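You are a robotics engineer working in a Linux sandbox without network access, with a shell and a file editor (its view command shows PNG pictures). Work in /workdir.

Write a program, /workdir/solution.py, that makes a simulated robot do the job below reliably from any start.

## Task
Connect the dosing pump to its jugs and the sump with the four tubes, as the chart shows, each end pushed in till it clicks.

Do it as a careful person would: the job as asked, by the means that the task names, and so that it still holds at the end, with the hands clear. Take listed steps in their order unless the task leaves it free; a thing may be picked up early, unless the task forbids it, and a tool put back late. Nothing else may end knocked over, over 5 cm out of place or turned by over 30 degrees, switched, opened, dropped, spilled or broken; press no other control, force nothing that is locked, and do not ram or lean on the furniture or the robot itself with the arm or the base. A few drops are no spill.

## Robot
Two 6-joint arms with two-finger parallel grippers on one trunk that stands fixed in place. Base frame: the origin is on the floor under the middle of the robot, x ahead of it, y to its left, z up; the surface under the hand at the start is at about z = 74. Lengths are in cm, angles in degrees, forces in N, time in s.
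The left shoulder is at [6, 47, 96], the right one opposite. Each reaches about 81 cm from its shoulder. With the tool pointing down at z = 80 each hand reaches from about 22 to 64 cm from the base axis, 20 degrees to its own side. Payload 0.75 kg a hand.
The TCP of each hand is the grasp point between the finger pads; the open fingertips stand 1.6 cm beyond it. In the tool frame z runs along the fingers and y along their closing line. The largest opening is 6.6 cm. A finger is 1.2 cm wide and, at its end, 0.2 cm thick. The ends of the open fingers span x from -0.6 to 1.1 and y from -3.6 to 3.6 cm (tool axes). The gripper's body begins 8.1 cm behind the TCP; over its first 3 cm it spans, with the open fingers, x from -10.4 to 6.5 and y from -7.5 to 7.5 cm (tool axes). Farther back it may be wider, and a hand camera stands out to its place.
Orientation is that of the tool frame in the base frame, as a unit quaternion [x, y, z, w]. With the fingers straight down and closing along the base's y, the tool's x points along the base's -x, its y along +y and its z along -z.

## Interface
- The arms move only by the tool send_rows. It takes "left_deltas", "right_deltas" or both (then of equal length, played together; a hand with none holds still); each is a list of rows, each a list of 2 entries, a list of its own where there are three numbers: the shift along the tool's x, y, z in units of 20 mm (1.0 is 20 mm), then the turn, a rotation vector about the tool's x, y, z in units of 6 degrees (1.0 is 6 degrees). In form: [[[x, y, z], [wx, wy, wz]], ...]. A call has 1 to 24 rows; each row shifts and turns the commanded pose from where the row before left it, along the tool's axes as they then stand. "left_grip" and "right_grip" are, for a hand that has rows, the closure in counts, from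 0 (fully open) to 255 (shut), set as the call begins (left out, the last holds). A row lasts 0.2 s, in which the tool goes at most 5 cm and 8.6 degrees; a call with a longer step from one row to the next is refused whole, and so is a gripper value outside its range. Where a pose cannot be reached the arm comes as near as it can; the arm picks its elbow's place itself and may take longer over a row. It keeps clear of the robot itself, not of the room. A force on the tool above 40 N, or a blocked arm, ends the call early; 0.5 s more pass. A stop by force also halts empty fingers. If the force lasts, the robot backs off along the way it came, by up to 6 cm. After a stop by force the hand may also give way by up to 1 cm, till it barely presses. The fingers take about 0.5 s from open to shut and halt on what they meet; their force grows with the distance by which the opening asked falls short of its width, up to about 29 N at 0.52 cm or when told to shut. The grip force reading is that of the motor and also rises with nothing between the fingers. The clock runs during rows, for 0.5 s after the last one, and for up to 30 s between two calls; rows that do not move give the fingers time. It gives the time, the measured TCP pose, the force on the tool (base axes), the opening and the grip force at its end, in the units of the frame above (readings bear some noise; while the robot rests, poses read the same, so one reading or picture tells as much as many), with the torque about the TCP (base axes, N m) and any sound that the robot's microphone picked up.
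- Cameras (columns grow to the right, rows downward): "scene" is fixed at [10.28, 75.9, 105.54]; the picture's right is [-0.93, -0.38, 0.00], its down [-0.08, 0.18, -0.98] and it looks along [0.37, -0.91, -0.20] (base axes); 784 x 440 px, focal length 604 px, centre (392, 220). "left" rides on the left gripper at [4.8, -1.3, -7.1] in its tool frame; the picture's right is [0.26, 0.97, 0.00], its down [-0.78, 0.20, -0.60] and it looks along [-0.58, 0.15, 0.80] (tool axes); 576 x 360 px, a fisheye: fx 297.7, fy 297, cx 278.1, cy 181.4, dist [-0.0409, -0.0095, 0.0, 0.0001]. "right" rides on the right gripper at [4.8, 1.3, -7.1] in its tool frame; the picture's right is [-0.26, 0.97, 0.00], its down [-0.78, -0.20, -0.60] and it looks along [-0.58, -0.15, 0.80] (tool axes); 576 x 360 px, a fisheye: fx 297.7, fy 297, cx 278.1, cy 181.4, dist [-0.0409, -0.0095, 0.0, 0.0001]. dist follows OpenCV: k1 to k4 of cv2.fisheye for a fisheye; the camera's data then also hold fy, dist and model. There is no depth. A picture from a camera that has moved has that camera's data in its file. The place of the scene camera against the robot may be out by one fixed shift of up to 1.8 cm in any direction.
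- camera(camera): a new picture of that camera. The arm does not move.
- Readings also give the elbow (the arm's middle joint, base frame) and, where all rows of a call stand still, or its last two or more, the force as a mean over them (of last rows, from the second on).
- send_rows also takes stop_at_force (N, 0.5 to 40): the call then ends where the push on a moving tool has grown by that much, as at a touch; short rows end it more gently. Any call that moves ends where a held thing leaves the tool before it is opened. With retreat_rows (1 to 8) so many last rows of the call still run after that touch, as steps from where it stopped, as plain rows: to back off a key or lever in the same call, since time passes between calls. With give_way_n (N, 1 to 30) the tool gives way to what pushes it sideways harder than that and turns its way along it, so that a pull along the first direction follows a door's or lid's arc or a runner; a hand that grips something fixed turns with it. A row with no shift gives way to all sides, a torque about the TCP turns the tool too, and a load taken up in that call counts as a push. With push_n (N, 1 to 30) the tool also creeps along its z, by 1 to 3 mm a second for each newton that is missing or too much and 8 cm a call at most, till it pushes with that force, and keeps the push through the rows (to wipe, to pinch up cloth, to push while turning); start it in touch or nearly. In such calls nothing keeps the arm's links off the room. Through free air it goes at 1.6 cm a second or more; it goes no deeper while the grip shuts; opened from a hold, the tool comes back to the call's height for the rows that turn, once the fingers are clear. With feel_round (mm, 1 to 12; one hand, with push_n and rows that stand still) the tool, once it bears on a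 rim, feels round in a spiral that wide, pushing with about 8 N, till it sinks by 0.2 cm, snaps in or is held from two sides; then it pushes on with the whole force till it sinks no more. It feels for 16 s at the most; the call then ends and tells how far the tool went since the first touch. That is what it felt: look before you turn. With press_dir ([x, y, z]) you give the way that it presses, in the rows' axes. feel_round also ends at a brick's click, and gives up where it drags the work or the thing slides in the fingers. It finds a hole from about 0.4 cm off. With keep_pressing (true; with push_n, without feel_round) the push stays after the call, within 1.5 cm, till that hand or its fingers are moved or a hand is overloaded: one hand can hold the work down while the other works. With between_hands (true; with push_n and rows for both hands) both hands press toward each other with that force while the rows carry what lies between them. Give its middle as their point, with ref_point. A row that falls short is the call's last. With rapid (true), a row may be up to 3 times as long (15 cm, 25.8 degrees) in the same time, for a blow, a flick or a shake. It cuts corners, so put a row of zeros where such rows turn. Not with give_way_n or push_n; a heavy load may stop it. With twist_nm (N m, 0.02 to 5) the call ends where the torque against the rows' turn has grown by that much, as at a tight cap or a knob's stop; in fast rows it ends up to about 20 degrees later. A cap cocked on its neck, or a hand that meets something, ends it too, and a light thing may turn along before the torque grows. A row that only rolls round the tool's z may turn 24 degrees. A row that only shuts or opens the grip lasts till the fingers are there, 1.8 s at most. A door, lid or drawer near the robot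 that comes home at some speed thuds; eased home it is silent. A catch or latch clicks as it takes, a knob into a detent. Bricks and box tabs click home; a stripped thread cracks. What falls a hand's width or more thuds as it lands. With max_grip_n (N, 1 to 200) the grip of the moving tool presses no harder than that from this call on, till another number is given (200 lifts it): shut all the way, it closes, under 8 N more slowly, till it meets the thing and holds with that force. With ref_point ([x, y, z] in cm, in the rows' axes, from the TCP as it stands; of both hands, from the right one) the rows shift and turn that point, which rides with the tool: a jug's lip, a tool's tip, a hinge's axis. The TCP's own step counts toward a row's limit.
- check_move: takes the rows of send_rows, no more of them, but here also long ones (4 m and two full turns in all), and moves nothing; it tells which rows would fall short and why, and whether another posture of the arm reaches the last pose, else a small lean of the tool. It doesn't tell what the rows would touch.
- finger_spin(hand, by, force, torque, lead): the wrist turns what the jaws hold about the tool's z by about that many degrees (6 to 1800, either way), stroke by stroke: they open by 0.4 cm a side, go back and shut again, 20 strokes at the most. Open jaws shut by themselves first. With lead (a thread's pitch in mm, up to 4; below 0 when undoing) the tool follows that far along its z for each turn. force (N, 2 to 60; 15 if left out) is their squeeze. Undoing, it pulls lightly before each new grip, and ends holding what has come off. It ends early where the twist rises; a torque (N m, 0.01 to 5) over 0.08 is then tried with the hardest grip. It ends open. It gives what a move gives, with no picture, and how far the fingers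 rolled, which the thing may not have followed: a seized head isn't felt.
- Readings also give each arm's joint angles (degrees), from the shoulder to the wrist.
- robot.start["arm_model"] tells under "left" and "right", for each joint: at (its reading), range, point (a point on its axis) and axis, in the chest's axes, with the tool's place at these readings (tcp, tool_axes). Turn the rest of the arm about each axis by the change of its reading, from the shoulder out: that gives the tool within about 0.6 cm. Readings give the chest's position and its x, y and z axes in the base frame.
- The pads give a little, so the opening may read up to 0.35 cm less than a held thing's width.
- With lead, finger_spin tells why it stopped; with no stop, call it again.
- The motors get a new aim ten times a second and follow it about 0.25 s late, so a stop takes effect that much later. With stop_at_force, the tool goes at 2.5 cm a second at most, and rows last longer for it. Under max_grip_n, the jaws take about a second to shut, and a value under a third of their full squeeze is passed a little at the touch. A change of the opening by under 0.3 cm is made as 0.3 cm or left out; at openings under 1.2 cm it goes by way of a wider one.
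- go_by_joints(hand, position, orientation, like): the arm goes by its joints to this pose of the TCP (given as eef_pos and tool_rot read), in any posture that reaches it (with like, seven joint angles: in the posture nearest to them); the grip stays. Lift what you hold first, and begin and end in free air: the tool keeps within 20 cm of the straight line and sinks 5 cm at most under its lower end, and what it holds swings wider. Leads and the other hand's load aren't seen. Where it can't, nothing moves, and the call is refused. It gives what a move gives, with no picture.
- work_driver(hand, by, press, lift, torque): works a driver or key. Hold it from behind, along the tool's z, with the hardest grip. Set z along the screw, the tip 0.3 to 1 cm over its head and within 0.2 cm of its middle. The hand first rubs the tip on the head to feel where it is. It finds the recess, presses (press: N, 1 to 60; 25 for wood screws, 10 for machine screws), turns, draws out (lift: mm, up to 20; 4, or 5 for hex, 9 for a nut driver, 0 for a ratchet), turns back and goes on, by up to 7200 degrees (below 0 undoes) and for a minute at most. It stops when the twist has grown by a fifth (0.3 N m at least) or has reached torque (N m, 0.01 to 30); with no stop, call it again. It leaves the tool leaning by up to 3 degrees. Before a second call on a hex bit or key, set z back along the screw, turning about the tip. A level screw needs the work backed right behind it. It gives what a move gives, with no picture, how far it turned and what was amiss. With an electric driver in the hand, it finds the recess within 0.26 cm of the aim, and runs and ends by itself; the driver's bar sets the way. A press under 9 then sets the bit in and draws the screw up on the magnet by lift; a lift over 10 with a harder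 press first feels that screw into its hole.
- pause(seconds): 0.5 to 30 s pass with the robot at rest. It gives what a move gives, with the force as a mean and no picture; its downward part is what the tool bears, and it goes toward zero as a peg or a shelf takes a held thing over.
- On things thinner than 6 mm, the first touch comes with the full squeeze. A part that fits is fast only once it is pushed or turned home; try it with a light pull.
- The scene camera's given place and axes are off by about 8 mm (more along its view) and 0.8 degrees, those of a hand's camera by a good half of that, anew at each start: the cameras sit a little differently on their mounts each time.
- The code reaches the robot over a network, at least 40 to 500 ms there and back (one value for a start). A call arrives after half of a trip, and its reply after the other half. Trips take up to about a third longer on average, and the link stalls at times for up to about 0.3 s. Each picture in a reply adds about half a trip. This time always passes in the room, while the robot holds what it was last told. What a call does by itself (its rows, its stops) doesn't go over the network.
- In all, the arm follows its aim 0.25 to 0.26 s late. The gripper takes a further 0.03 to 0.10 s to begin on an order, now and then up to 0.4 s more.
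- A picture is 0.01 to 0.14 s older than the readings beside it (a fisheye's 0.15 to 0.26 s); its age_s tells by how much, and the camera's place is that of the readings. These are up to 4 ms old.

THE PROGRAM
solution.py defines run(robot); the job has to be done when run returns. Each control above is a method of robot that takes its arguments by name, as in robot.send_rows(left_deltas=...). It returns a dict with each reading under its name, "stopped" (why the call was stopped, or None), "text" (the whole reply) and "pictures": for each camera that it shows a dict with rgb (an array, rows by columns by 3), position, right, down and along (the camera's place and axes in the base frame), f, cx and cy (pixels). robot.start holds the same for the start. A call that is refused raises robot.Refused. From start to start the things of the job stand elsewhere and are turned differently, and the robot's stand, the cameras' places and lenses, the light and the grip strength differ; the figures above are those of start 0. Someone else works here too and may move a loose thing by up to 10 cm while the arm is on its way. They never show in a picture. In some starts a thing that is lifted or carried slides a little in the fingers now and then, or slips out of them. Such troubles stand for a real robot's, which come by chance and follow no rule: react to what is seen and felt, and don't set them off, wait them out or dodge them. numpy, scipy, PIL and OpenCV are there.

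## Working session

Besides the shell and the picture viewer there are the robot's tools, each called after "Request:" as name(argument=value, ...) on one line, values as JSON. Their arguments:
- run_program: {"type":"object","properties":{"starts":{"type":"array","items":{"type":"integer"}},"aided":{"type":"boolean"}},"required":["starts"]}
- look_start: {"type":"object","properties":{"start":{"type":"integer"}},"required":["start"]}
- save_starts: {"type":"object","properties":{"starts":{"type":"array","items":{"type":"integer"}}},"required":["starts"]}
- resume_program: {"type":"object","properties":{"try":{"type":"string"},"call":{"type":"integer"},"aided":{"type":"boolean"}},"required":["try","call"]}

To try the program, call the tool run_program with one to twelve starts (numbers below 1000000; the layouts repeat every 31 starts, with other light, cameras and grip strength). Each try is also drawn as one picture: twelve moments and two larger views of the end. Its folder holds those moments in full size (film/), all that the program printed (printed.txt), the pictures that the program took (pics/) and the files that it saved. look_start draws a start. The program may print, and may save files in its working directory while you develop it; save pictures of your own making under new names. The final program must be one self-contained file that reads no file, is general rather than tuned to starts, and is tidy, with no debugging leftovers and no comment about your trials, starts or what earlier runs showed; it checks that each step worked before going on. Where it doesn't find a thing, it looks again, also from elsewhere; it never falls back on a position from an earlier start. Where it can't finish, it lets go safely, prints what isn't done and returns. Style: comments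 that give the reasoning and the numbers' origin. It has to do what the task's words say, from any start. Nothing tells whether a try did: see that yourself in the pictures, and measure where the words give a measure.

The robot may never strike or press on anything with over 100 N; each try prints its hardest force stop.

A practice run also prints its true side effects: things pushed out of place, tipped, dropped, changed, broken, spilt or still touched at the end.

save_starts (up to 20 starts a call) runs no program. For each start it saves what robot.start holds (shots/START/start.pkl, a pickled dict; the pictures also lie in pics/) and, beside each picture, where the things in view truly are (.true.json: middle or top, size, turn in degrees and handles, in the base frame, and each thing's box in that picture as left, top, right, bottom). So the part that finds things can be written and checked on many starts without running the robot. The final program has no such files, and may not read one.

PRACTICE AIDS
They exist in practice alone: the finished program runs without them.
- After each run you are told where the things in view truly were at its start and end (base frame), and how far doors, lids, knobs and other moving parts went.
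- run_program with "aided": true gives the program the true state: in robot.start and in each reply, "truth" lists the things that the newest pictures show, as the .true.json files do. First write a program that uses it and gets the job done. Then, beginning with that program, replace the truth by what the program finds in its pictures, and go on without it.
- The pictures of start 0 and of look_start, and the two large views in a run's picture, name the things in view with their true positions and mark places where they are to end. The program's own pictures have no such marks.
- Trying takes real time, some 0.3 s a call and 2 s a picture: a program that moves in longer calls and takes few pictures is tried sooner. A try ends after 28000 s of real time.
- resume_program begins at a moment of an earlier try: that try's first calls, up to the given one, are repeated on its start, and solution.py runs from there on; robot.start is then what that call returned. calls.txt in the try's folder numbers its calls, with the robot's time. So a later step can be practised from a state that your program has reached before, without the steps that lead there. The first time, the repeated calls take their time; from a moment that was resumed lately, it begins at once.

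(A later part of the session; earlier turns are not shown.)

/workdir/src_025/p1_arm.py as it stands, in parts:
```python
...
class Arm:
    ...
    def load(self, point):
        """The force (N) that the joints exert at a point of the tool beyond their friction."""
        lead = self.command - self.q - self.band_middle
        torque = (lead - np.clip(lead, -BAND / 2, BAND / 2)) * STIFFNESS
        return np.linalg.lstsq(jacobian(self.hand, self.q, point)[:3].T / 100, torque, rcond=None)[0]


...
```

```bash
cd /workdir; cat > tools/m2.py <<'EOF'
import sys,glob,cv2,numpy as np,json
run=sys.argv[1]; cols=int(sys.argv[3]); sc=float(sys.argv[4])
ims=[]
for c in sys.argv[2].split(','):
    f=sorted(glob.glob(f'/workdir/runs/{run}/pics/{int(c):03d}_*.png'))[0]
    im=cv2.imread(f); im=cv2.resize(im,(int(576*sc),int(360*sc)))
    j=json.load(open(f[:-4]+'.json'))
    cv2.putText(im,f.split('/')[-1][:-4]+' '+str(np.round(j.get('position'),0)),(5,18),0,0.5,(0,0,255),2)
    ims.append(im)
while len(ims)%cols: ims.append(ims[0]*0)
cv2.imwrite('/workdir/v/a.png',np.vstack([np.hstack(ims[i:i+cols]) for i in range(0,len(ims),cols)]))
EOF
python tools/m2.py 037_start330 204,217,222,241,245,254,260,265,284,286,294,305 3 1; cat src/p5_job.py
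```

```text
from p4_room import *  # PART
from dbg import note  # DEBUG

# ---------------------------------------------------------------------------------------
# The job
# ---------------------------------------------------------------------------------------

# Where the left hand looks first; the right hand does the mirror image. Each is a target, the
# distance from it, and the hand's azimuth, tilt and roll: varied, so that every joint's error shows.
SURVEY = [((36, 12, 74), 36, 0, 0, 0), ((35, -8, 74), 33, -90, 20, -90), ((50, 2, 82), 30, -50, 20, -50),
          ((51, 22, 84), 27, 0, 0, 0), ((47, 32, 84), 27, -30, 10, 60), ((51, 20, 84), 23, -100, 35, 180),
          ((50, -6, 82), 27, -90, 48, 180), ((36, -6, 74), 29, -100, 38, 180), ((31, 14, 74), 30, -110, 30, 180),
          ((46, 30, 84), 25, -90, 25, 0), ((50, -2, 82), 28, -40, 30, 0)]
OPEN = 6.6
USUAL_LEAN = 40
# A 39 cm tube hangs clear of the table from this height, and is let down this far from its port.
HANG_HEIGHT, HANG_OUT = 111.0, 11.0
# With the second plug held this high, the tube's arch stays below the hand's second camera.
CARRY_HEIGHT = 96.0
# With one plug in that port, the other stands this far off, propped on its pin and turned aside.
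REST_DISTANCE, REST_DIP, REST_TURN = 15.5, np.radians(34), 50


class PlugGone(Trouble):
    """A plug is not seen where it should be."""


class PortGone(Trouble):
    """A port is not seen where it should be."""


class Job:
    def __init__(self, robot):
        self.robot, self.room = robot, Room()
        self.left, self.right = self.arms = [Arm(robot, hand) for hand in SIDE]
        self.cameras = {arm: Camera(arm) for arm in self.arms}
        self.parked = set()

    # ---- moving and looking ----

    def go(self, arm, goal, point=ORIGIN, **options):
        """A move through free air, on the lowest arch that keeps clear of everything."""
        outline = hand_outline(arm.side, max(arm.opening, options.get("grip", 0)))
        ends = min(2.5, *(self.room.clearance(arm, q, outline) for q in (arm.q, goal)))
        best = -np.inf, None
        for forth, lift in ((0, 0), (0, 4), (0, 8), (0, 13), (0, 20), (5, 8), (9, 14), (14, 22), (-6, 10)):
            path = arm.route(arm.q, goal, point, (forth, 0, lift))
            room_left = min(self.room.clearance(arm, q, outline) for q in path) - lift / 1000
            if room_left > best[0] and min(map(joint_margin, path)) > -8:
                best = room_left, path
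            if best[0] > ends - 0.3:
                break
        if best[0] < min(ends - 0.3, 0.5):
            raise Trouble(f"no clear way for the {arm.hand} arm")
        arm.travel(best[1], **options)

    def use(self, arm):
        """Only one arm is ever over the table; the other waits by its shoulder."""
        for other in self.arms:
            if other is not arm:
                self.park(other)
        self.parked.discard(arm)

    def park(self, arm):
        if arm not in self.parked:
            goal = arm.joints_for(np.array([22.0, 42 * arm.side, 106]), FINGERS_DOWN)
            try:
                self.go(arm, goal, grip=OPEN)
            except Trouble:
                self.rise(arm, 12)
                self.go(arm, arm.joints_for(np.array([36.0, 22 * arm.side, 106]), FINGERS_DOWN), grip=OPEN)
                self.go(arm, goal)
            self.parked.add(arm)

    def look(self, arm):
        return self.cameras[arm].look()

    def viewpoint(self, arm, target, distance, azimuth, tilt, roll):
        """Joint angles that put the target just beyond the fingertips in the picture."""
        axes = rot_z(np.radians(azimuth)) @ rot_y(-np.radians(tilt)) @ FINGERS_DOWN @ rot_z(np.radians(roll))
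        sight = axes @ unit(np.array([-0.42, 0.11 * arm.side, 0.9]))
        return arm.joints_for(target - sight * distance, axes, self.cameras[arm].mount()[0]), sight

    def look_at(self, arm, target, distance, earlier=()):
        """A steep, unobstructed view of a target, from a direction unlike the earlier views'."""
        self.use(arm)
        outline, options = hand_outline(arm.side, OPEN), []
        for azimuth in range(-150, 151, 30):
            for tilt in (0, 20, 40):
                for roll in (0, 90, 180, -90) if tilt else (0,):
                    q, sight = self.viewpoint(arm, target, distance, azimuth, tilt, roll)
                    if joint_margin(q) > 5 and sight[2] < -0.75:
                        apart = min((np.degrees(np.arccos(min(1, sight @ unit(target - view.centre))))
                                     for view in earlier), default=90)
                        # From behind, a plug that hangs from a port would be seen end-on.
                        options.append((0.3 * abs(q - arm.q).max() + 3 * (1 + sight[2]) + 3 * shortfall(apart, 35, 0)
                                        + 2 * max(0, -sight[0]), q, sight))
        for _, q, sight in sorted(options, key=lambda option: option[0]):
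            line = target - sight * np.arange(7, distance, 1.0)[:, None]
            if self.room.clearance(arm, q, outline) > 4 and self.room.distance(line) > 1.5:
                self.go(arm, q, grip=OPEN)
                return self.look(arm)
        raise Trouble(f"the {arm.hand} hand has no view of {np.round(target)}")

    def nearer_arm(self, point):
        return self.left if point[1] > 0 else self.right

    # ---- finding things ----

    def survey(self):
        """Calibrates both arms and finds the jugs, the pump, the sump and the plugs."""
        calibration = Calibration(self.arms)
        for arm in self.arms:
            self.use(arm)
            for target, distance, azimuth, tilt, roll in SURVEY:
                s = arm.side
                q, _ = self.viewpoint(arm, np.array(target) * [1, s, 1], distance, azimuth * s, tilt, roll * s)
                self.go(arm, q, grip=OPEN)
                calibration.add(self.look(arm))
            calibration.add_fingertips(arm)
        miss = calibration.finish()
        note("survey", miss, [(m.kind, len(m.sightings)) for m in calibration.marks])  # DEBUG
        note("plugs", [(m.colour, m.centre, bearing(m.axis)) for m in calibration.marks if m.kind == "plug"])  # DEBUG
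        if miss > 1.5:
            raise Trouble("the pictures do not agree with each other")
        self.room.plugs = [Plug(m.colour, m.centre, m.axis) for m in calibration.marks
                           if m.kind == "plug" and len(m.sightings) > 1]
        missing = [thing for thing in self.room.things if not thing.locate(calibration.marks)]
        # The things stand in a row from left to right, which says where to look for one.
        for thing, y in zip(self.room.things, (26, 13, -5, -27)):
            if thing in missing:
                self.find_thing(thing, np.array([50.0, y, thing.top]))
        x, y, _ = self.room.pump.position
        self.room.walls.append((x + 13, x + 40, y - 25, y + 25, 101))

    def find_thing(self, thing, around):
        """Looks for a thing from several sides, at a place first and then round about it."""
        calibration, views = Calibration(self.arms, freedom=0.02), []
        for shift in ((0, 0), (0, 0), (0, 9), (0, -9), (7, 0), (-7, 0), (0, 9), (0, -9)):
            target = around + [*shift, 0]
            try:
                views.append(self.look_at(self.nearer_arm(around), target, 28, views[-2:]))
            except Trouble:
                continue
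            calibration.add(views[-1])
            calibration.finish()
            if thing.locate(calibration.marks):
                return
        raise Trouble(f"the {thing.name} is not to be found")

    def find_new(self, colour, expected, count):
        """So many free plugs, the nearest to a place, that belong to none of the tubes still waiting.
        The other tube of a colour lies the opposite way round, even if it has been pushed."""
        views, best, arm = [], [], self.nearer_arm(expected)
        seated = [port.centre for port in self.room.ports if port.taken]
        nearby = [expected[:2] + shift for shift in ((0, 0), (0, 0), (0, 0), (0, 8), (0, -8), (7, 0), (-5, 0))]
        elsewhere = sorted(([x, y] for x in (29, 41, 55) for y in range(-39, 40, 13)),
                           key=lambda place: np.linalg.norm(place - expected[:2]))
        for place in nearby + elsewhere:
            target = np.r_[place, self.room.floor(np.r_[place, 0]) + 1]
            if abs(target[1]) > 12:
                arm = self.nearer_arm(target)
            try:
                views.append(self.look_at(arm, target, 27, views[-2:]))
            except Trouble:
                continue
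            plugs = [p for p in see_plugs(views[-6:], colour, target)
                     if all(np.linalg.norm(p.centre - centre) > 2.5 for centre in seated)
                     and not any(old.colour == colour and np.linalg.norm(p.centre - old.centre) < 12
                                 and p.axis @ old.axis > 0.7 for old in self.room.plugs)]
            note("new?", [(p.centre, p.axis, p.score) for p in plugs])  # DEBUG
            best = max(plugs, best, key=len)
            if len(best) >= (count if len(views) < 5 else 1):
                return sorted(best, key=lambda p: np.linalg.norm(p.centre - expected))[:count]
        raise Trouble(f"the {colour} plug is not to be found")

    # ---- taking a plug and laying it down ----

    def pick(self, arm, plug, lean, roll, opening):
        """Takes a plug and lifts it a little. Returns how it lies in the fingers."""
        self.use(arm)
        known, views = plug, []
        spread = (1, 1, 0.1, 15, 2) if abs(plug.axis[2]) < 0.1 else (1, 1, 0.5, 15, 15)
        for height in (11, 5):
            axes = pick_axes(plug, lean, roll)
            goal = arm.joints_for(plug.at(GRIP_ALONG) + pick_way(axes) * height, axes, GRIP_POINT)
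            if joint_margin(goal) < 0:
                continue
            self.go(arm, goal, GRIP_POINT, grip=OPEN if height > 6 else opening, rest=2)
            views.append(self.look(arm))
            guesses = [plug]
            if len(views) == 1:
                guesses += find_plugs(views[0], plug.colour, [np.degrees(plug.dip)],
                                      plug.centre[2] - rest_height(plug.dip), (plug.centre, 1.8), 0.25)[:2]
            plug = max((fit_plug(views, guess, UP, spread, (6, 4, 3, 2, 1.5, 1.5)) for guess in guesses),
                       key=lambda fit: fit.score - 0.15 * np.linalg.norm(fit.centre - known.centre))
            note("pick view", plug.centre - known.centre, plug.axis, plug.score, plug=plug)  # DEBUG
            if plug.score < 0.45 or plug.axis @ known.axis < 0.9 or np.linalg.norm(plug.centre - known.centre) > 1.4:
                raise PlugGone("the plug does not lie as it did")
        axes, place = pick_axes(plug, lean, roll), plug.at(GRIP_ALONG)
        points = place + (hand_outline(arm.side, opening) - GRIP_POINT) @ axes.T
        way = pick_way(axes)
        lift = above_floor(points, self.room.floor(plug.centre), way)
        if self.room.distance(points + lift, table=False, loose=False) < 0.1:
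            raise Trouble("the plug lies nearer to something than it seemed")
        place = place + lift
        arm.move(place + way * 2.5, axes, GRIP_POINT)
        for height, near_enough in ((1.3, 0.4), (0.5, 0.3), (0, 0.08)):
            # Friction alone can leave the hand half a centimetre off, but not twice running.
            for _ in range(2):
                arm.nudge(place + way * height, GRIP_POINT, free=height > 0)
                miss = np.linalg.norm(arm.pose(GRIP_POINT)[0] - place - way * height)
                if miss < near_enough:
                    break
            note("down", height, _, miss)  # DEBUG
            if miss > 0.55:
                raise Trouble("the hand met something on its way down")
        position, now = arm.pose()
        held = plug.moved(-now.T @ position, now.T)
        arm.set_grip(0)
        # The pads close on the plug's sides, which centres it and squares it between them.
        held = Plug(plug.colour, held.centre * [1, 0, 1], unit(held.axis * [1, 0, 1]))
        note("closed", arm.opening, held.centre, held.axis)  # DEBUG
        arm.move(place + way * 4, axes, GRIP_POINT)
        return Hold(arm, held, self.look(arm))

    def let_go(self, arm):
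        """Opens just enough to clear the plug and draws the fingers back along their length."""
        arm.relax()
        arm.set_grip(2.6)
        position, axes = arm.pose()
        for way in (-axes[:, 2] * 3, -axes[:, 2] * 9):
            goal = arm.joints_for(position + way, axes)
            if joint_margin(goal) > 0:
                arm.travel(arm.route(arm.q, goal, ORIGIN), step=1.5)

    def rise(self, arm, height):
        """Goes straight up, as far toward that height as the arm reaches."""
        position, axes = arm.pose()
        for part in (1, 0.6, 0.3):
            goal = arm.joints_for(position + UP * height * part, axes)
            if joint_margin(goal) > 0 and abs(goal - arm.q).max() < 1:
                arm.travel(arm.route(arm.q, goal, ORIGIN), step=2.5)
                return

    def lay_down(self, arm, held, port, lead, mate=None):
        """Lays the held plug on the table, in the open, where the usual grasp can take it to a
        port, and not across its mate if that still lies beside it."""
        now = held.moved(*arm.pose())
        lean = np.degrees(np.arcsin(held.axis[2]))
        spots = []
        for x in range(26, 44, 2):
            for y in np.arange(-12, 13, 3) + np.clip(now.centre[1], -26, 26):
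                for swing in (0, 15, -15, *range(30, 331, 30)):
                    laid = Plug(held.colour, np.array([x, y, TABLE + BODY_RADIUS]), heading(bearing(now.axis) + swing))
                    cost = np.linalg.norm((laid.centre - now.centre)[:2]) / 15 - laid.axis @ now.axis
                    if lead.anchor is not None:
                        span = (laid.centre - lead.anchor) * [1, 1, 0]
                        cost += shortfall(-np.linalg.norm(span), -18, -25) - 2 * laid.axis @ unit(span)
                    if mate is not None:
                        cost += shortfall(lead.curl * side_offset(laid, mate), 4, 2)
                    spots.append((cost, laid))
        options = []
        for cost, laid in sorted(spots, key=lambda spot: spot[0])[:250]:
            cost += 2 * shortfall(self.room.distance(np.array([laid.at(-1), laid.at(2)]), table=False), 4, 1.5)
            if cost == np.inf or any(cost > option[0] for option in options):
                continue
            puts = pick_options(self.room, arm, laid, [np.clip(lean, -15, 42)])
            if puts:
                ways = self.ways_to_connect(laid, port, lead, [USUAL_LEAN])
                options.append((cost + puts[0][0] + (ways[0][0] if ways else 9), laid, puts[0][1:3]))
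        if not options:
            raise Trouble("there is no room to lay the plug down")
        _, laid, grasp = min(options, key=lambda option: option[0])
< truncated lines 275-326 >
...)]
        self.rise(arm, 12)
        for place, orientations, pause in stages:
            for axes in orientations:
                goal = arm.joints_for(place, axes, GRIP_POINT)
                if joint_margin(goal) > 3 and (place is clear or abs(goal - arm.q).max() < 2):
                    self.go(arm, goal, GRIP_POINT, step=2, rest=pause)
                    note("hang", place, bearing(away), [a is axes for a in orientations].index(True), np.degrees(arm.q))  # DEBUG
                    break

    def carry_over(self, arm, hold, port, azimuth):
        """Brings a tube's second plug over its port. The hand's second camera stands out along the
        tube; carried low, it could dive under the tube's arch and drag the jug along by it."""
        self.rise(arm, CARRY_HEIGHT - arm.pose(GRIP_POINT)[0][2])
        for height in (CARRY_HEIGHT, CARRY_HEIGHT - 3):
            place = np.r_[(port.centre - heading(azimuth) * 3)[:2], height]
            goal = arm.joints_for(place, upright_axes(hold.plug, azimuth), GRIP_POINT)
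            if joint_margin(goal) > 0:
                return self.go(arm, goal, GRIP_POINT, step=2.5)

    def see_port(self, view, port, centre, search):
        """The port's ring in a close view, which measures it from the same place as the pin."""
        on_jug = port.thing.kind == "jug"
        if search:
            seen = [view.on_plane(view.project(c), port.thing.top)
                    for *look, c in find_rings(view, centre[:2] - 4, centre[:2] + 4) if look == [port.colour, on_jug]]
            centre = next((c for c in seen if np.linalg.norm(c - centre) < 1.5), centre)
        fitted, share = fit_ring([view], port.colour, on_jug, centre, (0.3, 0.3, 0.15), (6, 4, 2, 2, 1.5))
        if not search:
            # From lower down the ring is a thin ellipse, which tells little about its distance.
            ahead = unit((centre - view.centre) * [1, 1, 0])
            fitted = fitted - 0.75 * ahead * ((fitted - centre) @ ahead)
        note("ring", fitted - port.centre, share)  # DEBUG
        if share < 0.4:
            raise PortGone(f"the {port.name} is not where it was")
        return fitted

    def approach(self, arm, hold, port, azimuths):
        """Brings the pin close over the ring, from another side if a tube hides it. The camera
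        sees the ring only from behind or from very near, just beyond the pin."""
        for azimuth in azimuths:
            ahead, centre = heading(azimuth), port.centre
            note("insert", port.name, arm.hand, azimuth)  # DEBUG
            try:
                self.go(arm, arm.joints_for(centre + UP * 5.5 - ahead * 3, upright_axes(hold.plug, azimuth), hold.tip),
                        hold.tip, step=2.5)
                for back, height in ((3, 3.5), (0, 1.8)):
                    arm.move(centre + UP * height - ahead * back, upright_axes(hold.plug, azimuth), hold.tip,
                             step=1.5, rest=2)
                    view = self.look(arm)
                    hold.update(view)
                    centre = self.see_port(view, port, centre, back > 0)
                return azimuth, centre
            except PortGone:
                if azimuth == azimuths[-1]:
                    raise
                self.rise(arm, 3)

    def insert(self, arm, hold, port, azimuths):
        """Sets the pin into the hole by sight and presses the plug home."""
        azimuth, centre = self.approach(arm, hold, port, azimuths)
        ahead, arm.heard = heading(azimuth), ""
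        # The pin finds the hole from about 0.15 cm off. The pictures tell least along the line
        # of sight, so further attempts vary that first.
        for forth, aside in ((0, 0), (-0.2, 0), (0.2, 0), (-0.38, 0), (0, 0.2), (0, -0.2), (0.38, 0)):
            if (arm.pose()[1] @ hold.plug.axis)[2] > -np.cos(np.radians(2)):
                arm.move(centre + UP * 1.8, upright_axes(hold.plug, azimuth), hold.tip, step=1)
            for height in (1.2, 0.8):
                arm.nudge(centre + UP * height, hold.tip, rest=2)
            view = self.look(arm)
            hold.update(view)
            centre = self.see_port(view, port, centre, False)
            target = centre + ahead * forth + np.cross(UP, ahead) * aside
            for height in (0.5, 0.25, 0.1, -0.05):
                arm.nudge(target + UP * height, hold.tip, free=height > 0.2)
            note("at", forth, aside, arm.pose(hold.tip)[0] - centre, arm.pose()[1] @ hold.plug.axis)  # DEBUG
            if self.enter(arm, hold.tip, port, target):
                self.press(arm, hold.tip, port, target, (16, 19, 22, 25))
                if "snap" not in arm.heard:
                    self.push_on_shoulder(arm, hold.plug, port, target, azimuth)
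                port.clicked = "snap" in arm.heard
                return
            arm.relax()
            arm.nudge(centre + UP * 0.6, hold.tip, free=False)
        raise Trouble(f"the plug does not go into the {port.name}")

    def enter(self, arm, tip, port, centre):
        """Presses lightly and tells whether the pin is in the hole. There it sinks 0.3 to 0.5 cm
        deep, by 0.1 cm or more as the push grows; on the rim it stays where it is."""
        first = self.press(arm, tip, port, centre, (3,))
        depth = self.press(arm, tip, port, centre, (5, 7))
        # Once in, the pin grips hard enough to lift a jug, so it is never drawn out again.
        port.taken = depth > min(0.22, first + 0.15)
        if port.taken:
            depth = self.press(arm, tip, port, centre, (10, 13))
        port.taken = "snap" in arm.heard or (port.taken and depth > max(0.3, first + 0.06))
        return port.taken

    def press(self, arm, tip, port, centre, forces):
        """Presses with each force in turn, till the click or till the pin seems to be deeper
        than it can go. Returns how deep it is."""
        axes, depth = arm.pose()[1], centre[2] - arm.pose(tip)[0][2]
        for force in forces:
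            push = -UP * force
            if port.thing.kind == "pump":
                # The pump's ports stand 1.5 cm out over its foot and 8 cm above it. Its weight
                # holds it against some 15 N; the rest of the push leans backward by that ratio.
                push = push + rot_z(port.thing.yaw)[:, 0] * max(0, force - 15) * 1.5 / 8
            # A straight plug clicks by about 19 N. One that stands 5 degrees askew jams, so from
            # there on it is also rocked about its pin, the one way it can swing in the fingers.
            for rock in (0,) if force < 19 else (0, -4, 4):
                if "snap" in arm.heard or depth > SEATED_DEPTH + 0.3:
                    return depth
                arm.press(centre - UP * (depth + 0.15), axes @ rot_y(np.radians(rock)), tip, push)
                depth = centre[2] - arm.pose(tip)[0][2]
                note("press", force, arm.pose(tip)[0] - centre, arm.force, arm.heard)  # DEBUG
        return depth

    def push_on_shoulder(self, arm, held, port, centre, azimuth):
        """For a plug that slides in the fingers before it clicks. They take it anew by its thin
        tail and bear on the body's shoulder below."""
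        # The fingers' lowest corner lies 0.95 cm below the grip point and has to pass the tail.
        tip = GRIP_POINT + held.axis * (0.95 - SHOULDER_AT + PIN_TIP) + np.cross([0, 1, 0], held.axis) * 0.3
        depth = 0.35
        for _ in range(4):
            note("shoulder", depth)  # DEBUG
            arm.relax()
            arm.set_grip(2.4)
            arm.move(centre + UP * 0.5, upright_axes(held, azimuth), tip, step=0.8)
            for _ in range(2):
                arm.nudge(centre - UP * depth, tip, rest=2)
            arm.set_grip(0)
            note("tail", arm.opening)  # DEBUG
            if arm.opening < TAIL_RADIUS / 2:
                port.taken = False
                raise Trouble(f"the plug does not stand in the {port.name}")
            if abs(arm.opening - 2 * TAIL_RADIUS) > 0.3:
                # They have closed on the tube above the tail, or on the body below it.
                depth += 0.3 * np.sign(2 * TAIL_RADIUS - arm.opening)
                continue
            self.press(arm, tip, port, centre, (6, 12, 16, 19, 23, 27, 30))
            if "snap" in arm.heard:
                return

    # ---- one tube ----

    def choose(self, plugs, port, anchor, second):
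        """The best arm, plug, grasp and lead for a port, and whether that grasp will do for putting
        the plug in. One that lies too near something is taken more steeply and laid in the open."""
        ways, waiting = [], self.room.plugs
        for plug, mate in zip(plugs, plugs[::-1]):
            lead, odd = Lead(anchor), 0
            if second:
                curl = np.sign(side_offset(plug, mate))
                # The arm on the port's own side, reaching inward, needs the curl of the other sign.
                lead, odd = Lead(self.rest_place(port, second, curl), curl), curl == port.side
            self.room.plugs = waiting + plugs
            ways += [(1.5 * odd + cost, arm, plug, grasp, lead, True)
                     for cost, arm, grasp in self.ways_to_connect(plug, port, lead, (USUAL_LEAN, 33, 47))]
            ways += [(3 * odd + 4 + cost + ((lean - 20) / 40) ** 2, arm, plug, (lean, *grasp), lead, False)
                     for arm in self.arms
                     for cost, lean, *grasp in pick_options(self.room, arm, plug, (40, 30, 20, 10, 0, -10))]
            self.room.plugs = waiting
        if not ways:
            raise Trouble(f"the {port.colour} plug lies where it cannot be taken")
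        note("way", port.name, *[(w[0], w[1].hand, w[2].centre, w[2].axis, w[3], w[5], w[4].curl) for w in [min(ways, key=lambda w: w[0])]])  # DEBUG
        return min(ways, key=lambda way: way[0])[1:]

    def recover(self, arm, hold, port, lead):
        """Empties the hand after a mishap. Returns where the plug is likely to be."""
        arm.relax()
        if hold is not None and HELD_WIDTH / 2 < arm.opening < 2:
            self.rise(arm, 5)
            return self.lay_down(arm, hold.plug, port, lead)
        place = arm.pose(GRIP_POINT)[0]
        if arm.opening < 2:
            if place[2] < TABLE + 8:
                arm.move(place - UP * max(0, place[2] - TABLE - 2.5), arm.pose()[1], GRIP_POINT, step=1)
            self.let_go(arm)
        self.rise(arm, 8)
        return place

    def attach(self, port, plugs, around, anchor=None, second=None):
        """Gets one of a tube's free plugs into a port; if none is known, they are sought around
        a place. The tube's other end is either in a port already (the anchor) or still has to
        go to the second port. Returns where that end is."""
        self.room.failed = []
        for _ in range(8):
            count = 2 if second else 1
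            if len(plugs) != count:
                plugs = self.find_new(port.colour, plugs[0].centre if plugs else around, count)
            try:
                arm, plug, grasp, lead, direct = self.choose(plugs, port, anchor, second)
            except Trouble as trouble:
                print(f"{port.name}: {trouble}")
                plugs, around = [], plugs[0].centre
                continue
            # A free plug of this tube shows that one which did not click has come out again.
            port.taken = False
            mate, plugs, hold = next((p for p in plugs if p is not plug), None), [], None
            try:
                hold = self.pick(arm, plug, *grasp)
                options = lead.rank(insert_options(self.room, arm, hold.plug, port), port, grasp[1])
                if not (direct and options):
                    around = self.lay_down(arm, hold.plug, port, lead, mate)
                    continue
                azimuths = [options[0][1]] + [a for _, a in options if abs(a - options[0][1]) >= 30][:1]
                if second:
                    self.lay_out_mate(arm, hold, port, azimuths[0], lead.toward)
                else:
                    self.carry_over(arm, hold, port, azimuths[0])
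                self.insert(arm, hold, port, azimuths)
            except Trouble as trouble:
                print(f"{port.name}: {trouble}")
                if hold is None and not isinstance(trouble, PlugGone):
                    self.room.failed.append((arm, *grasp[:2]))
                if not port.taken:
                    around = self.recover(arm, hold, port, lead)
                    if isinstance(trouble, PortGone):
                        self.find_thing(port.thing, port.centre)
                    continue
            self.let_go(arm)
            return lead.toward
        raise Trouble(f"no plug could be put into the {port.name}")

    def connect(self, first, second, plugs):
        """Fits those ends of a tube that have not clicked in yet."""
        self.room.plugs = [p for p in self.room.plugs if p not in plugs]
        around = second.centre - [15, 0, 0]
        if not (first.taken or second.taken):
            around = self.attach(first, plugs, around, second=second)
        for port, other in ((second, first), (first, second)):
            if not port.clicked:
                self.attach(port, [], around, anchor=other.centre)

    # ---- the whole job ----

    def free_hands(self):
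        for arm in self.arms:
            try:
                if arm.opening < 2:
                    self.let_go(arm)
                self.park(arm)
            except Trouble as trouble:
                print(f"The {arm.hand} hand stays where it is: {trouble}")

    def plan(self):
        """The tubes to fit as (first port, second port, plugs). Two tubes lie on each side, their
        plugs pointing inward. A hand comes to a jug or the sump from its own side, so the inner
        port is served first: a tube standing in the outer one would be in its way."""
        room = self.room
        a_in, a_out, b_in, b_out = room.pump.ports
        lines = [(room.buffer.ports[0], b_in), (room.calcium.ports[0], a_in),
                 (room.sump.ports[0], a_out), (room.sump.ports[1], b_out)]
        return [(first, second, [p for p in room.plugs if p.colour == first.colour and p.axis[1] * first.side < 0])
                for first, second in lines]


def run(robot):
    job = Job(robot)
    try:
        job.survey()
        # The second round fits whatever the first has left undone.
        for _ in range(2):
            for first, second, plugs in job.plan():
                try:
                    job.connect(first, second, plugs)
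                except Trouble as trouble:
                    print(f"Leaving the tube from the {first.name} to the {second.name}: {trouble}")
                    job.free_hands()
    except Trouble as trouble:
        print(f"Giving up: {trouble}")
    job.free_hands()
    missing = [port.name for port in job.room.ports if not port.clicked]
    print("No plug has clicked into: " + ", ".join(missing) if missing else "All eight plugs clicked home.")
```

View /workdir/v/a.png

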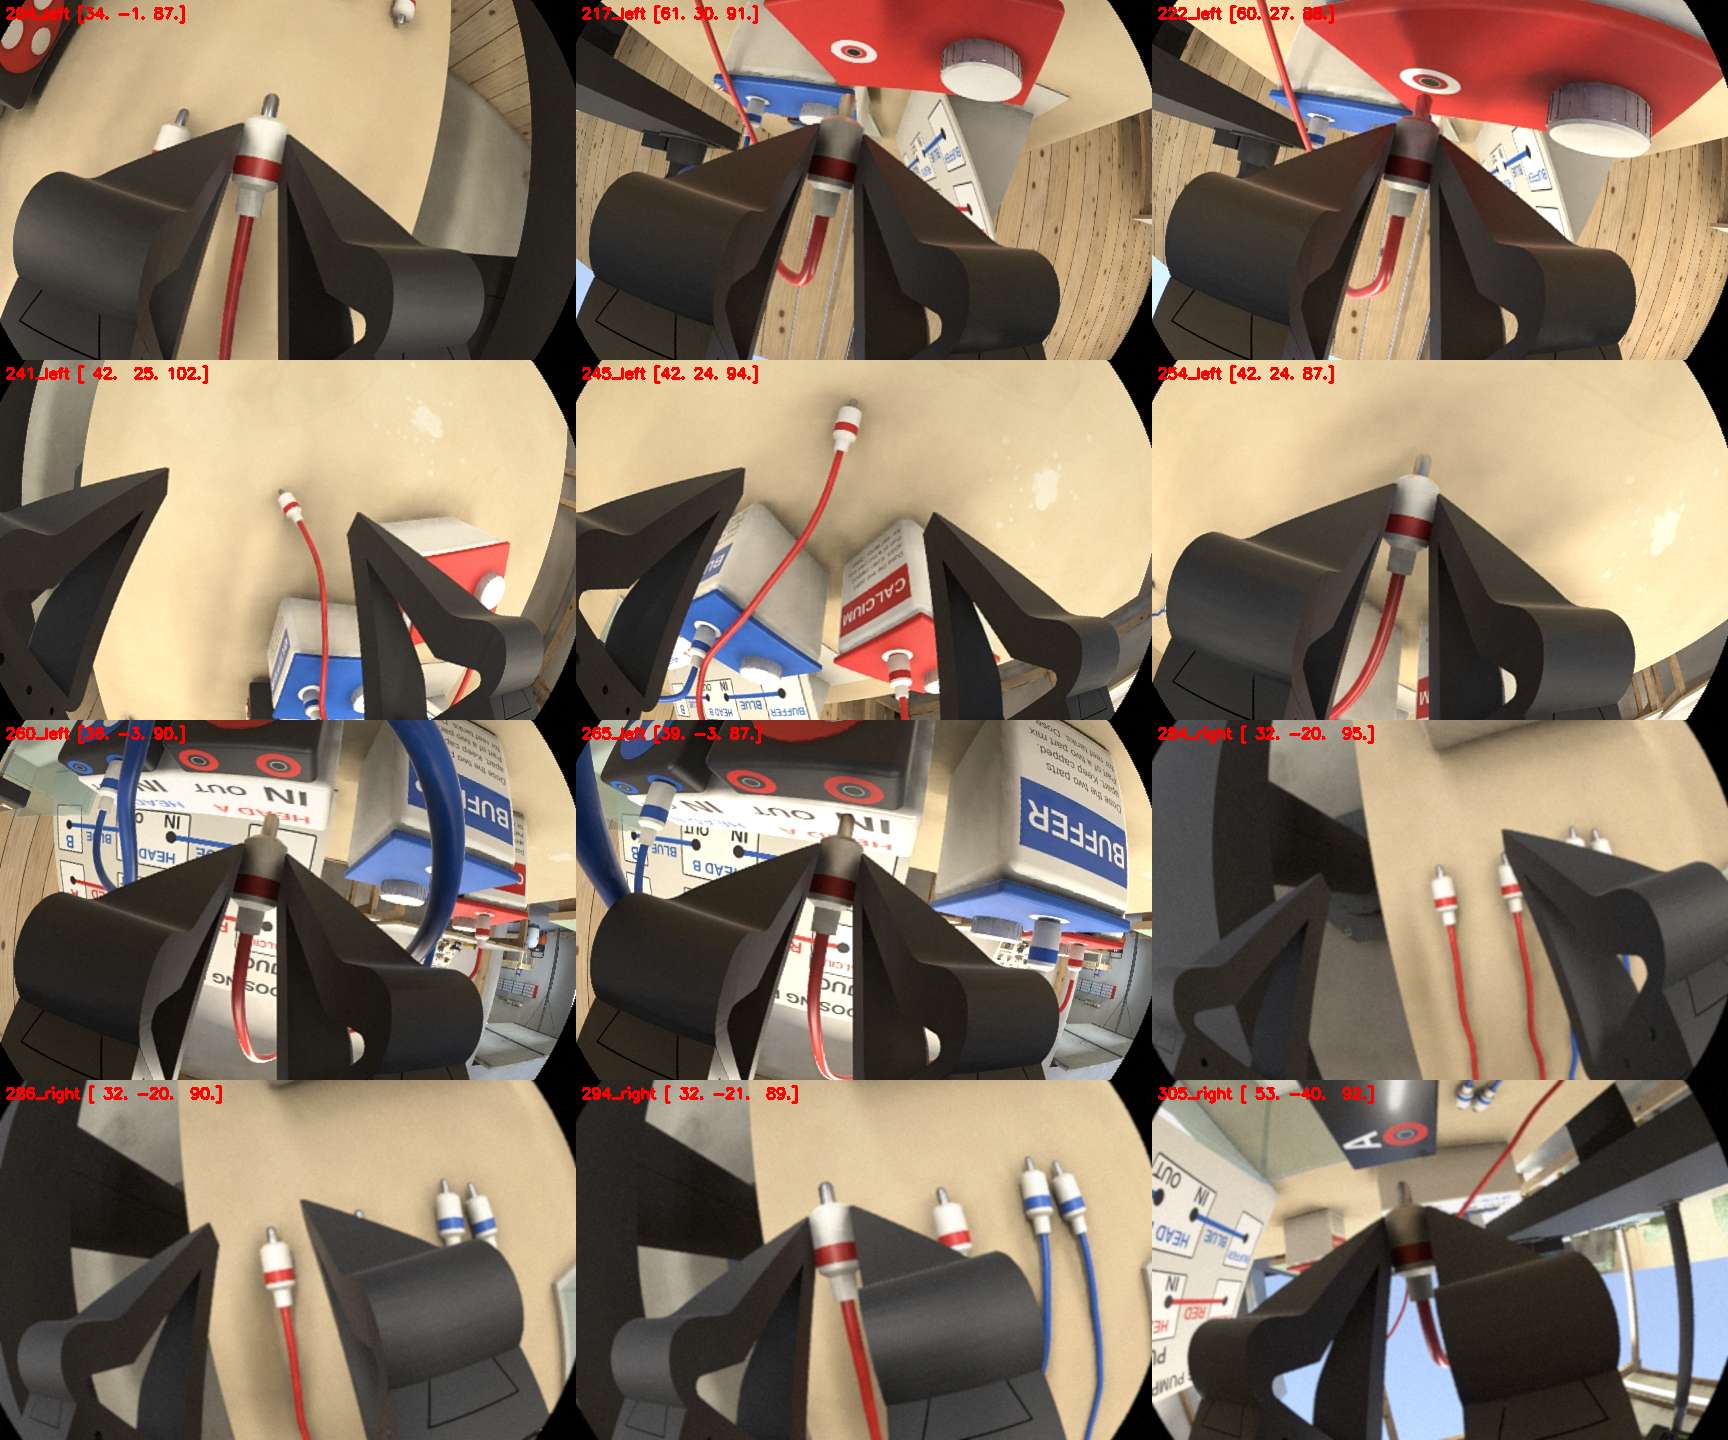

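```bash
cd /workdir; sed -n 205,243p runs/037_start330/calls.txt | tr '\n' ';'; echo; cat dev_solution.py; cat src/dbg.py 2>/dev/null || cat tools/dbg.py; cat res_solution.py; cat tools/res.py; ls runs/037_start330/film
```

```text
205 434.6 s send_rows;206 434.8 s camera;207 436.6 s send_rows;208 436.9 s camera;209 438.6 s send_rows;210 440.4 s send_rows;211 441.8 s send_rows;212 443.2 s send_rows;213 445.1 s send_rows;214 446.5 s send_rows;215 446.8 s camera;216 450.2 s send_rows;217 454.1 s send_rows;218 455.9 s send_rows;219 457.5 s send_rows;220 457.9 s camera;221 460.1 s send_rows;222 460.5 s camera;223 462.4 s send_rows;224 464.1 s send_rows;225 464.4 s camera;226 466.0 s send_rows;227 467.4 s send_rows;228 468.6 s send_rows;229 470.1 s send_rows;230 472.1 s send_rows;231 473.9 s send_rows;232 475.7 s send_rows;233 477.8 s send_rows;234 479.9 s send_rows;235 481.9 s send_rows;236 484.3 s send_rows;237 486.1 s send_rows;238 487.7 s send_rows;239 489.9 s send_rows;240 496.3 s send_rows;241 501.9 s send_rows;242 502.3 s camera;243 504.5 s send_rows;
import sys;sys.path.insert(0,'/workdir/tools');sys.path.insert(0,'/workdir/src')
import dbg,p5_job
def run(robot): dbg.harness(p5_job,robot)
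import numpy as np,pickle,traceback,time,cv2
np.set_printoptions(precision=2,suppress=True,linewidth=220)
REC=None;F=None;NOTES=[]
def fmt(x):
    if isinstance(x,(float,np.floating)): return '%.2f'%x
    if isinstance(x,(list,tuple)): return '('+' '.join(map(fmt,x))+')'
    if isinstance(x,np.ndarray): return '['+' '.join('%.2f'%v for v in x.ravel())+']'
    return str(x)
def truth():
    for n,k,r in REC.log[::-1]:
        if r.get('truth'): return r['truth']
    return []
def note(*a,plug=None,port=None):
    if REC is None: return
    s='%d %s'%(len(REC.log)-1,' '.join(map(fmt,a)))
    if plug is not None:
        P=[np.array(t['centre']) for t in truth() if 'plug' in t['name']]
        if P: c=plug.at(.6);s+=' err'+fmt(c-min(P,key=lambda p:np.linalg.norm(p-c)))
    NOTES.append((len(REC.log)-1,a,None if plug is None else (plug.colour,plug.centre,plug.axis)))
    F.write(s+'\n');F.flush()
class Rec:
    def __init__(s,robot):
        s.robot=robot;s.start=robot.start;s.Refused=robot.Refused;s.log=[('start',{},dict(robot.start))]
    def __getattr__(s,name):
        def f(**k):
            r=getattr(s.robot,name)(**k);s.log.append((name,k,dict(r)));return r
        return f
def harness(M,robot):
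    global REC,F
    REC=Rec(robot);F=open('notes.txt','w');jobs=[];init=M.Job.__init__
    def new(self,r): jobs.append(self);init(self,r)
    M.Job.__init__=new
    t=time.time();M.print=lambda s:note('P:',s.replace('(the readings are from after the stop); the commanded pose is now the measured one','').replace('the force on the tool passed its limit','F'))
    try: M.run(REC)
    except Exception as e:
        note('EXC',traceback.format_exc());print('EXC',len(REC.log),repr(e)[:200])
    finally:
        j=jobs[0]
        pickle.dump(REC.log,open('log.pkl','wb'))
        pickle.dump(dict(errors={a.hand:a.errors for a in j.arms},notes=NOTES,things=[(t.position,t.yaw) for t in j.room.things]),open('state.pkl','wb'))
        print('calls',len(REC.log),'taken',sum(p.clicked for t in j.room.things for p in t.ports),'t %.0f cpu %.0f'%(time.time()-t,time.process_time()))
import sys;sys.path.insert(0,'/workdir/tools');sys.path.insert(0,'/workdir/src')
import res
def run(robot): res.resume(robot,'030_start222',197,1)
"""resume harness: rebuild the Job at a call of an earlier dev run (call = the last camera call of find_new for a second plug)"""
import numpy as np,pickle,glob,types,dbg,traceback,time
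import p5_job as J
def resume(robot,run,call,upto=99):
    d=sorted(glob.glob(f'/workdir/runs/{run}*'))[0];L=pickle.load(open(d+'/log.pkl','rb'));S=pickle.load(open(d+'/state.pkl','rb'));N=S['notes']
    rec=dbg.REC=dbg.Rec(robot);dbg.F=open('notes.txt','w');now=robot.start
    rec.log=L[:call+1];rec.start=L[0][2]
    j=J.Job(rec);J.print=lambda s:dbg.note('P:',s)
    k=call
    while L[k][0]=='camera': k-=1
    for a in j.arms:
        a.errors=S['errors'][a.hand];a.read(L[k][2])
        first=next(l for l in L if l[0]=='camera' and l[1]['camera']==a.hand)
        # replay the commands, so that the commanded pose is known
        a.read(L[0][2]);a.take_measured_as_command();got=False
        for n,kw,r in L[1:call+1]:
            if n=='camera' and kw['camera']==a.hand and not got: J.View(j.cameras[a],r['pictures'][a.hand]['rgb']);got=True
            if n=='send_rows' and a.hand+'_deltas' in kw:
                for s,w in kw[a.hand+'_deltas']:
                    a.command_position=a.command_position+a.command_axes@(np.array(s)*2);a.command_axes=a.command_axes@J.turn(np.radians(np.array(w)*6))
                a.read(r);a.command=J.inverse(a.hand,a.command_position,a.command_axes)
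                if r['stopped'] or 'out of reach' in r['text']: a.take_measured_as_command()
    for t,(p,y) in zip(j.room.things,S['things']): t.position,t.yaw=p,y
    x,y,_=j.room.pump.position;j.room.walls.append((x+13,x+40,y-25,y+25,101))
    P=[n for n in N if n[1][0]=='plugs'][0][1][1];j.room.plugs=[J.Plug(c,p,J.heading(b)) for c,p,b in P]
    W=[n for n in N if n[1][0]=='way'];cur=next(n for n in W if n[0]>=call);port=cur[1][1];started=False;done=0
    try:
        for first,second,plugs in j.plan():
            if not started:
                if first.name==port: started=True
                else:
                    j.room.plugs=[p for p in j.room.plugs if p not in plugs];first.taken=first.clicked=True
                    if second.name==port:
                        started=True;j.attach(second,[],cur[1][2][2],anchor=first.centre);done+=1
                    else: second.taken=second.clicked=True
                    continue
            if done>=upto: break
            j.connect(first,second,plugs);done+=1
        j.free_hands()
    except Exception as e: dbg.note('EXC',traceback.format_exc());print('EXC',repr(e)[:200])
    finally:
        pickle.dump(rec.log,open('log.pkl','wb'))
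        pickle.dump(dict(errors=S['errors'],notes=[n for n in N if n[0]<call]+dbg.NOTES,things=S['things']),open('state.pkl','wb'))
        print('calls',len(rec.log),'taken',sum(p.clicked for t in j.room.things for p in t.ports))
00_0s.png
01_44s.png
02_92s.png
03_143s.png
04_204s.png
05_287s.png
06_450s.png
07_623s.png
08_770s.png
09_905s.png
10_1116s.png
11_1284s.png
```

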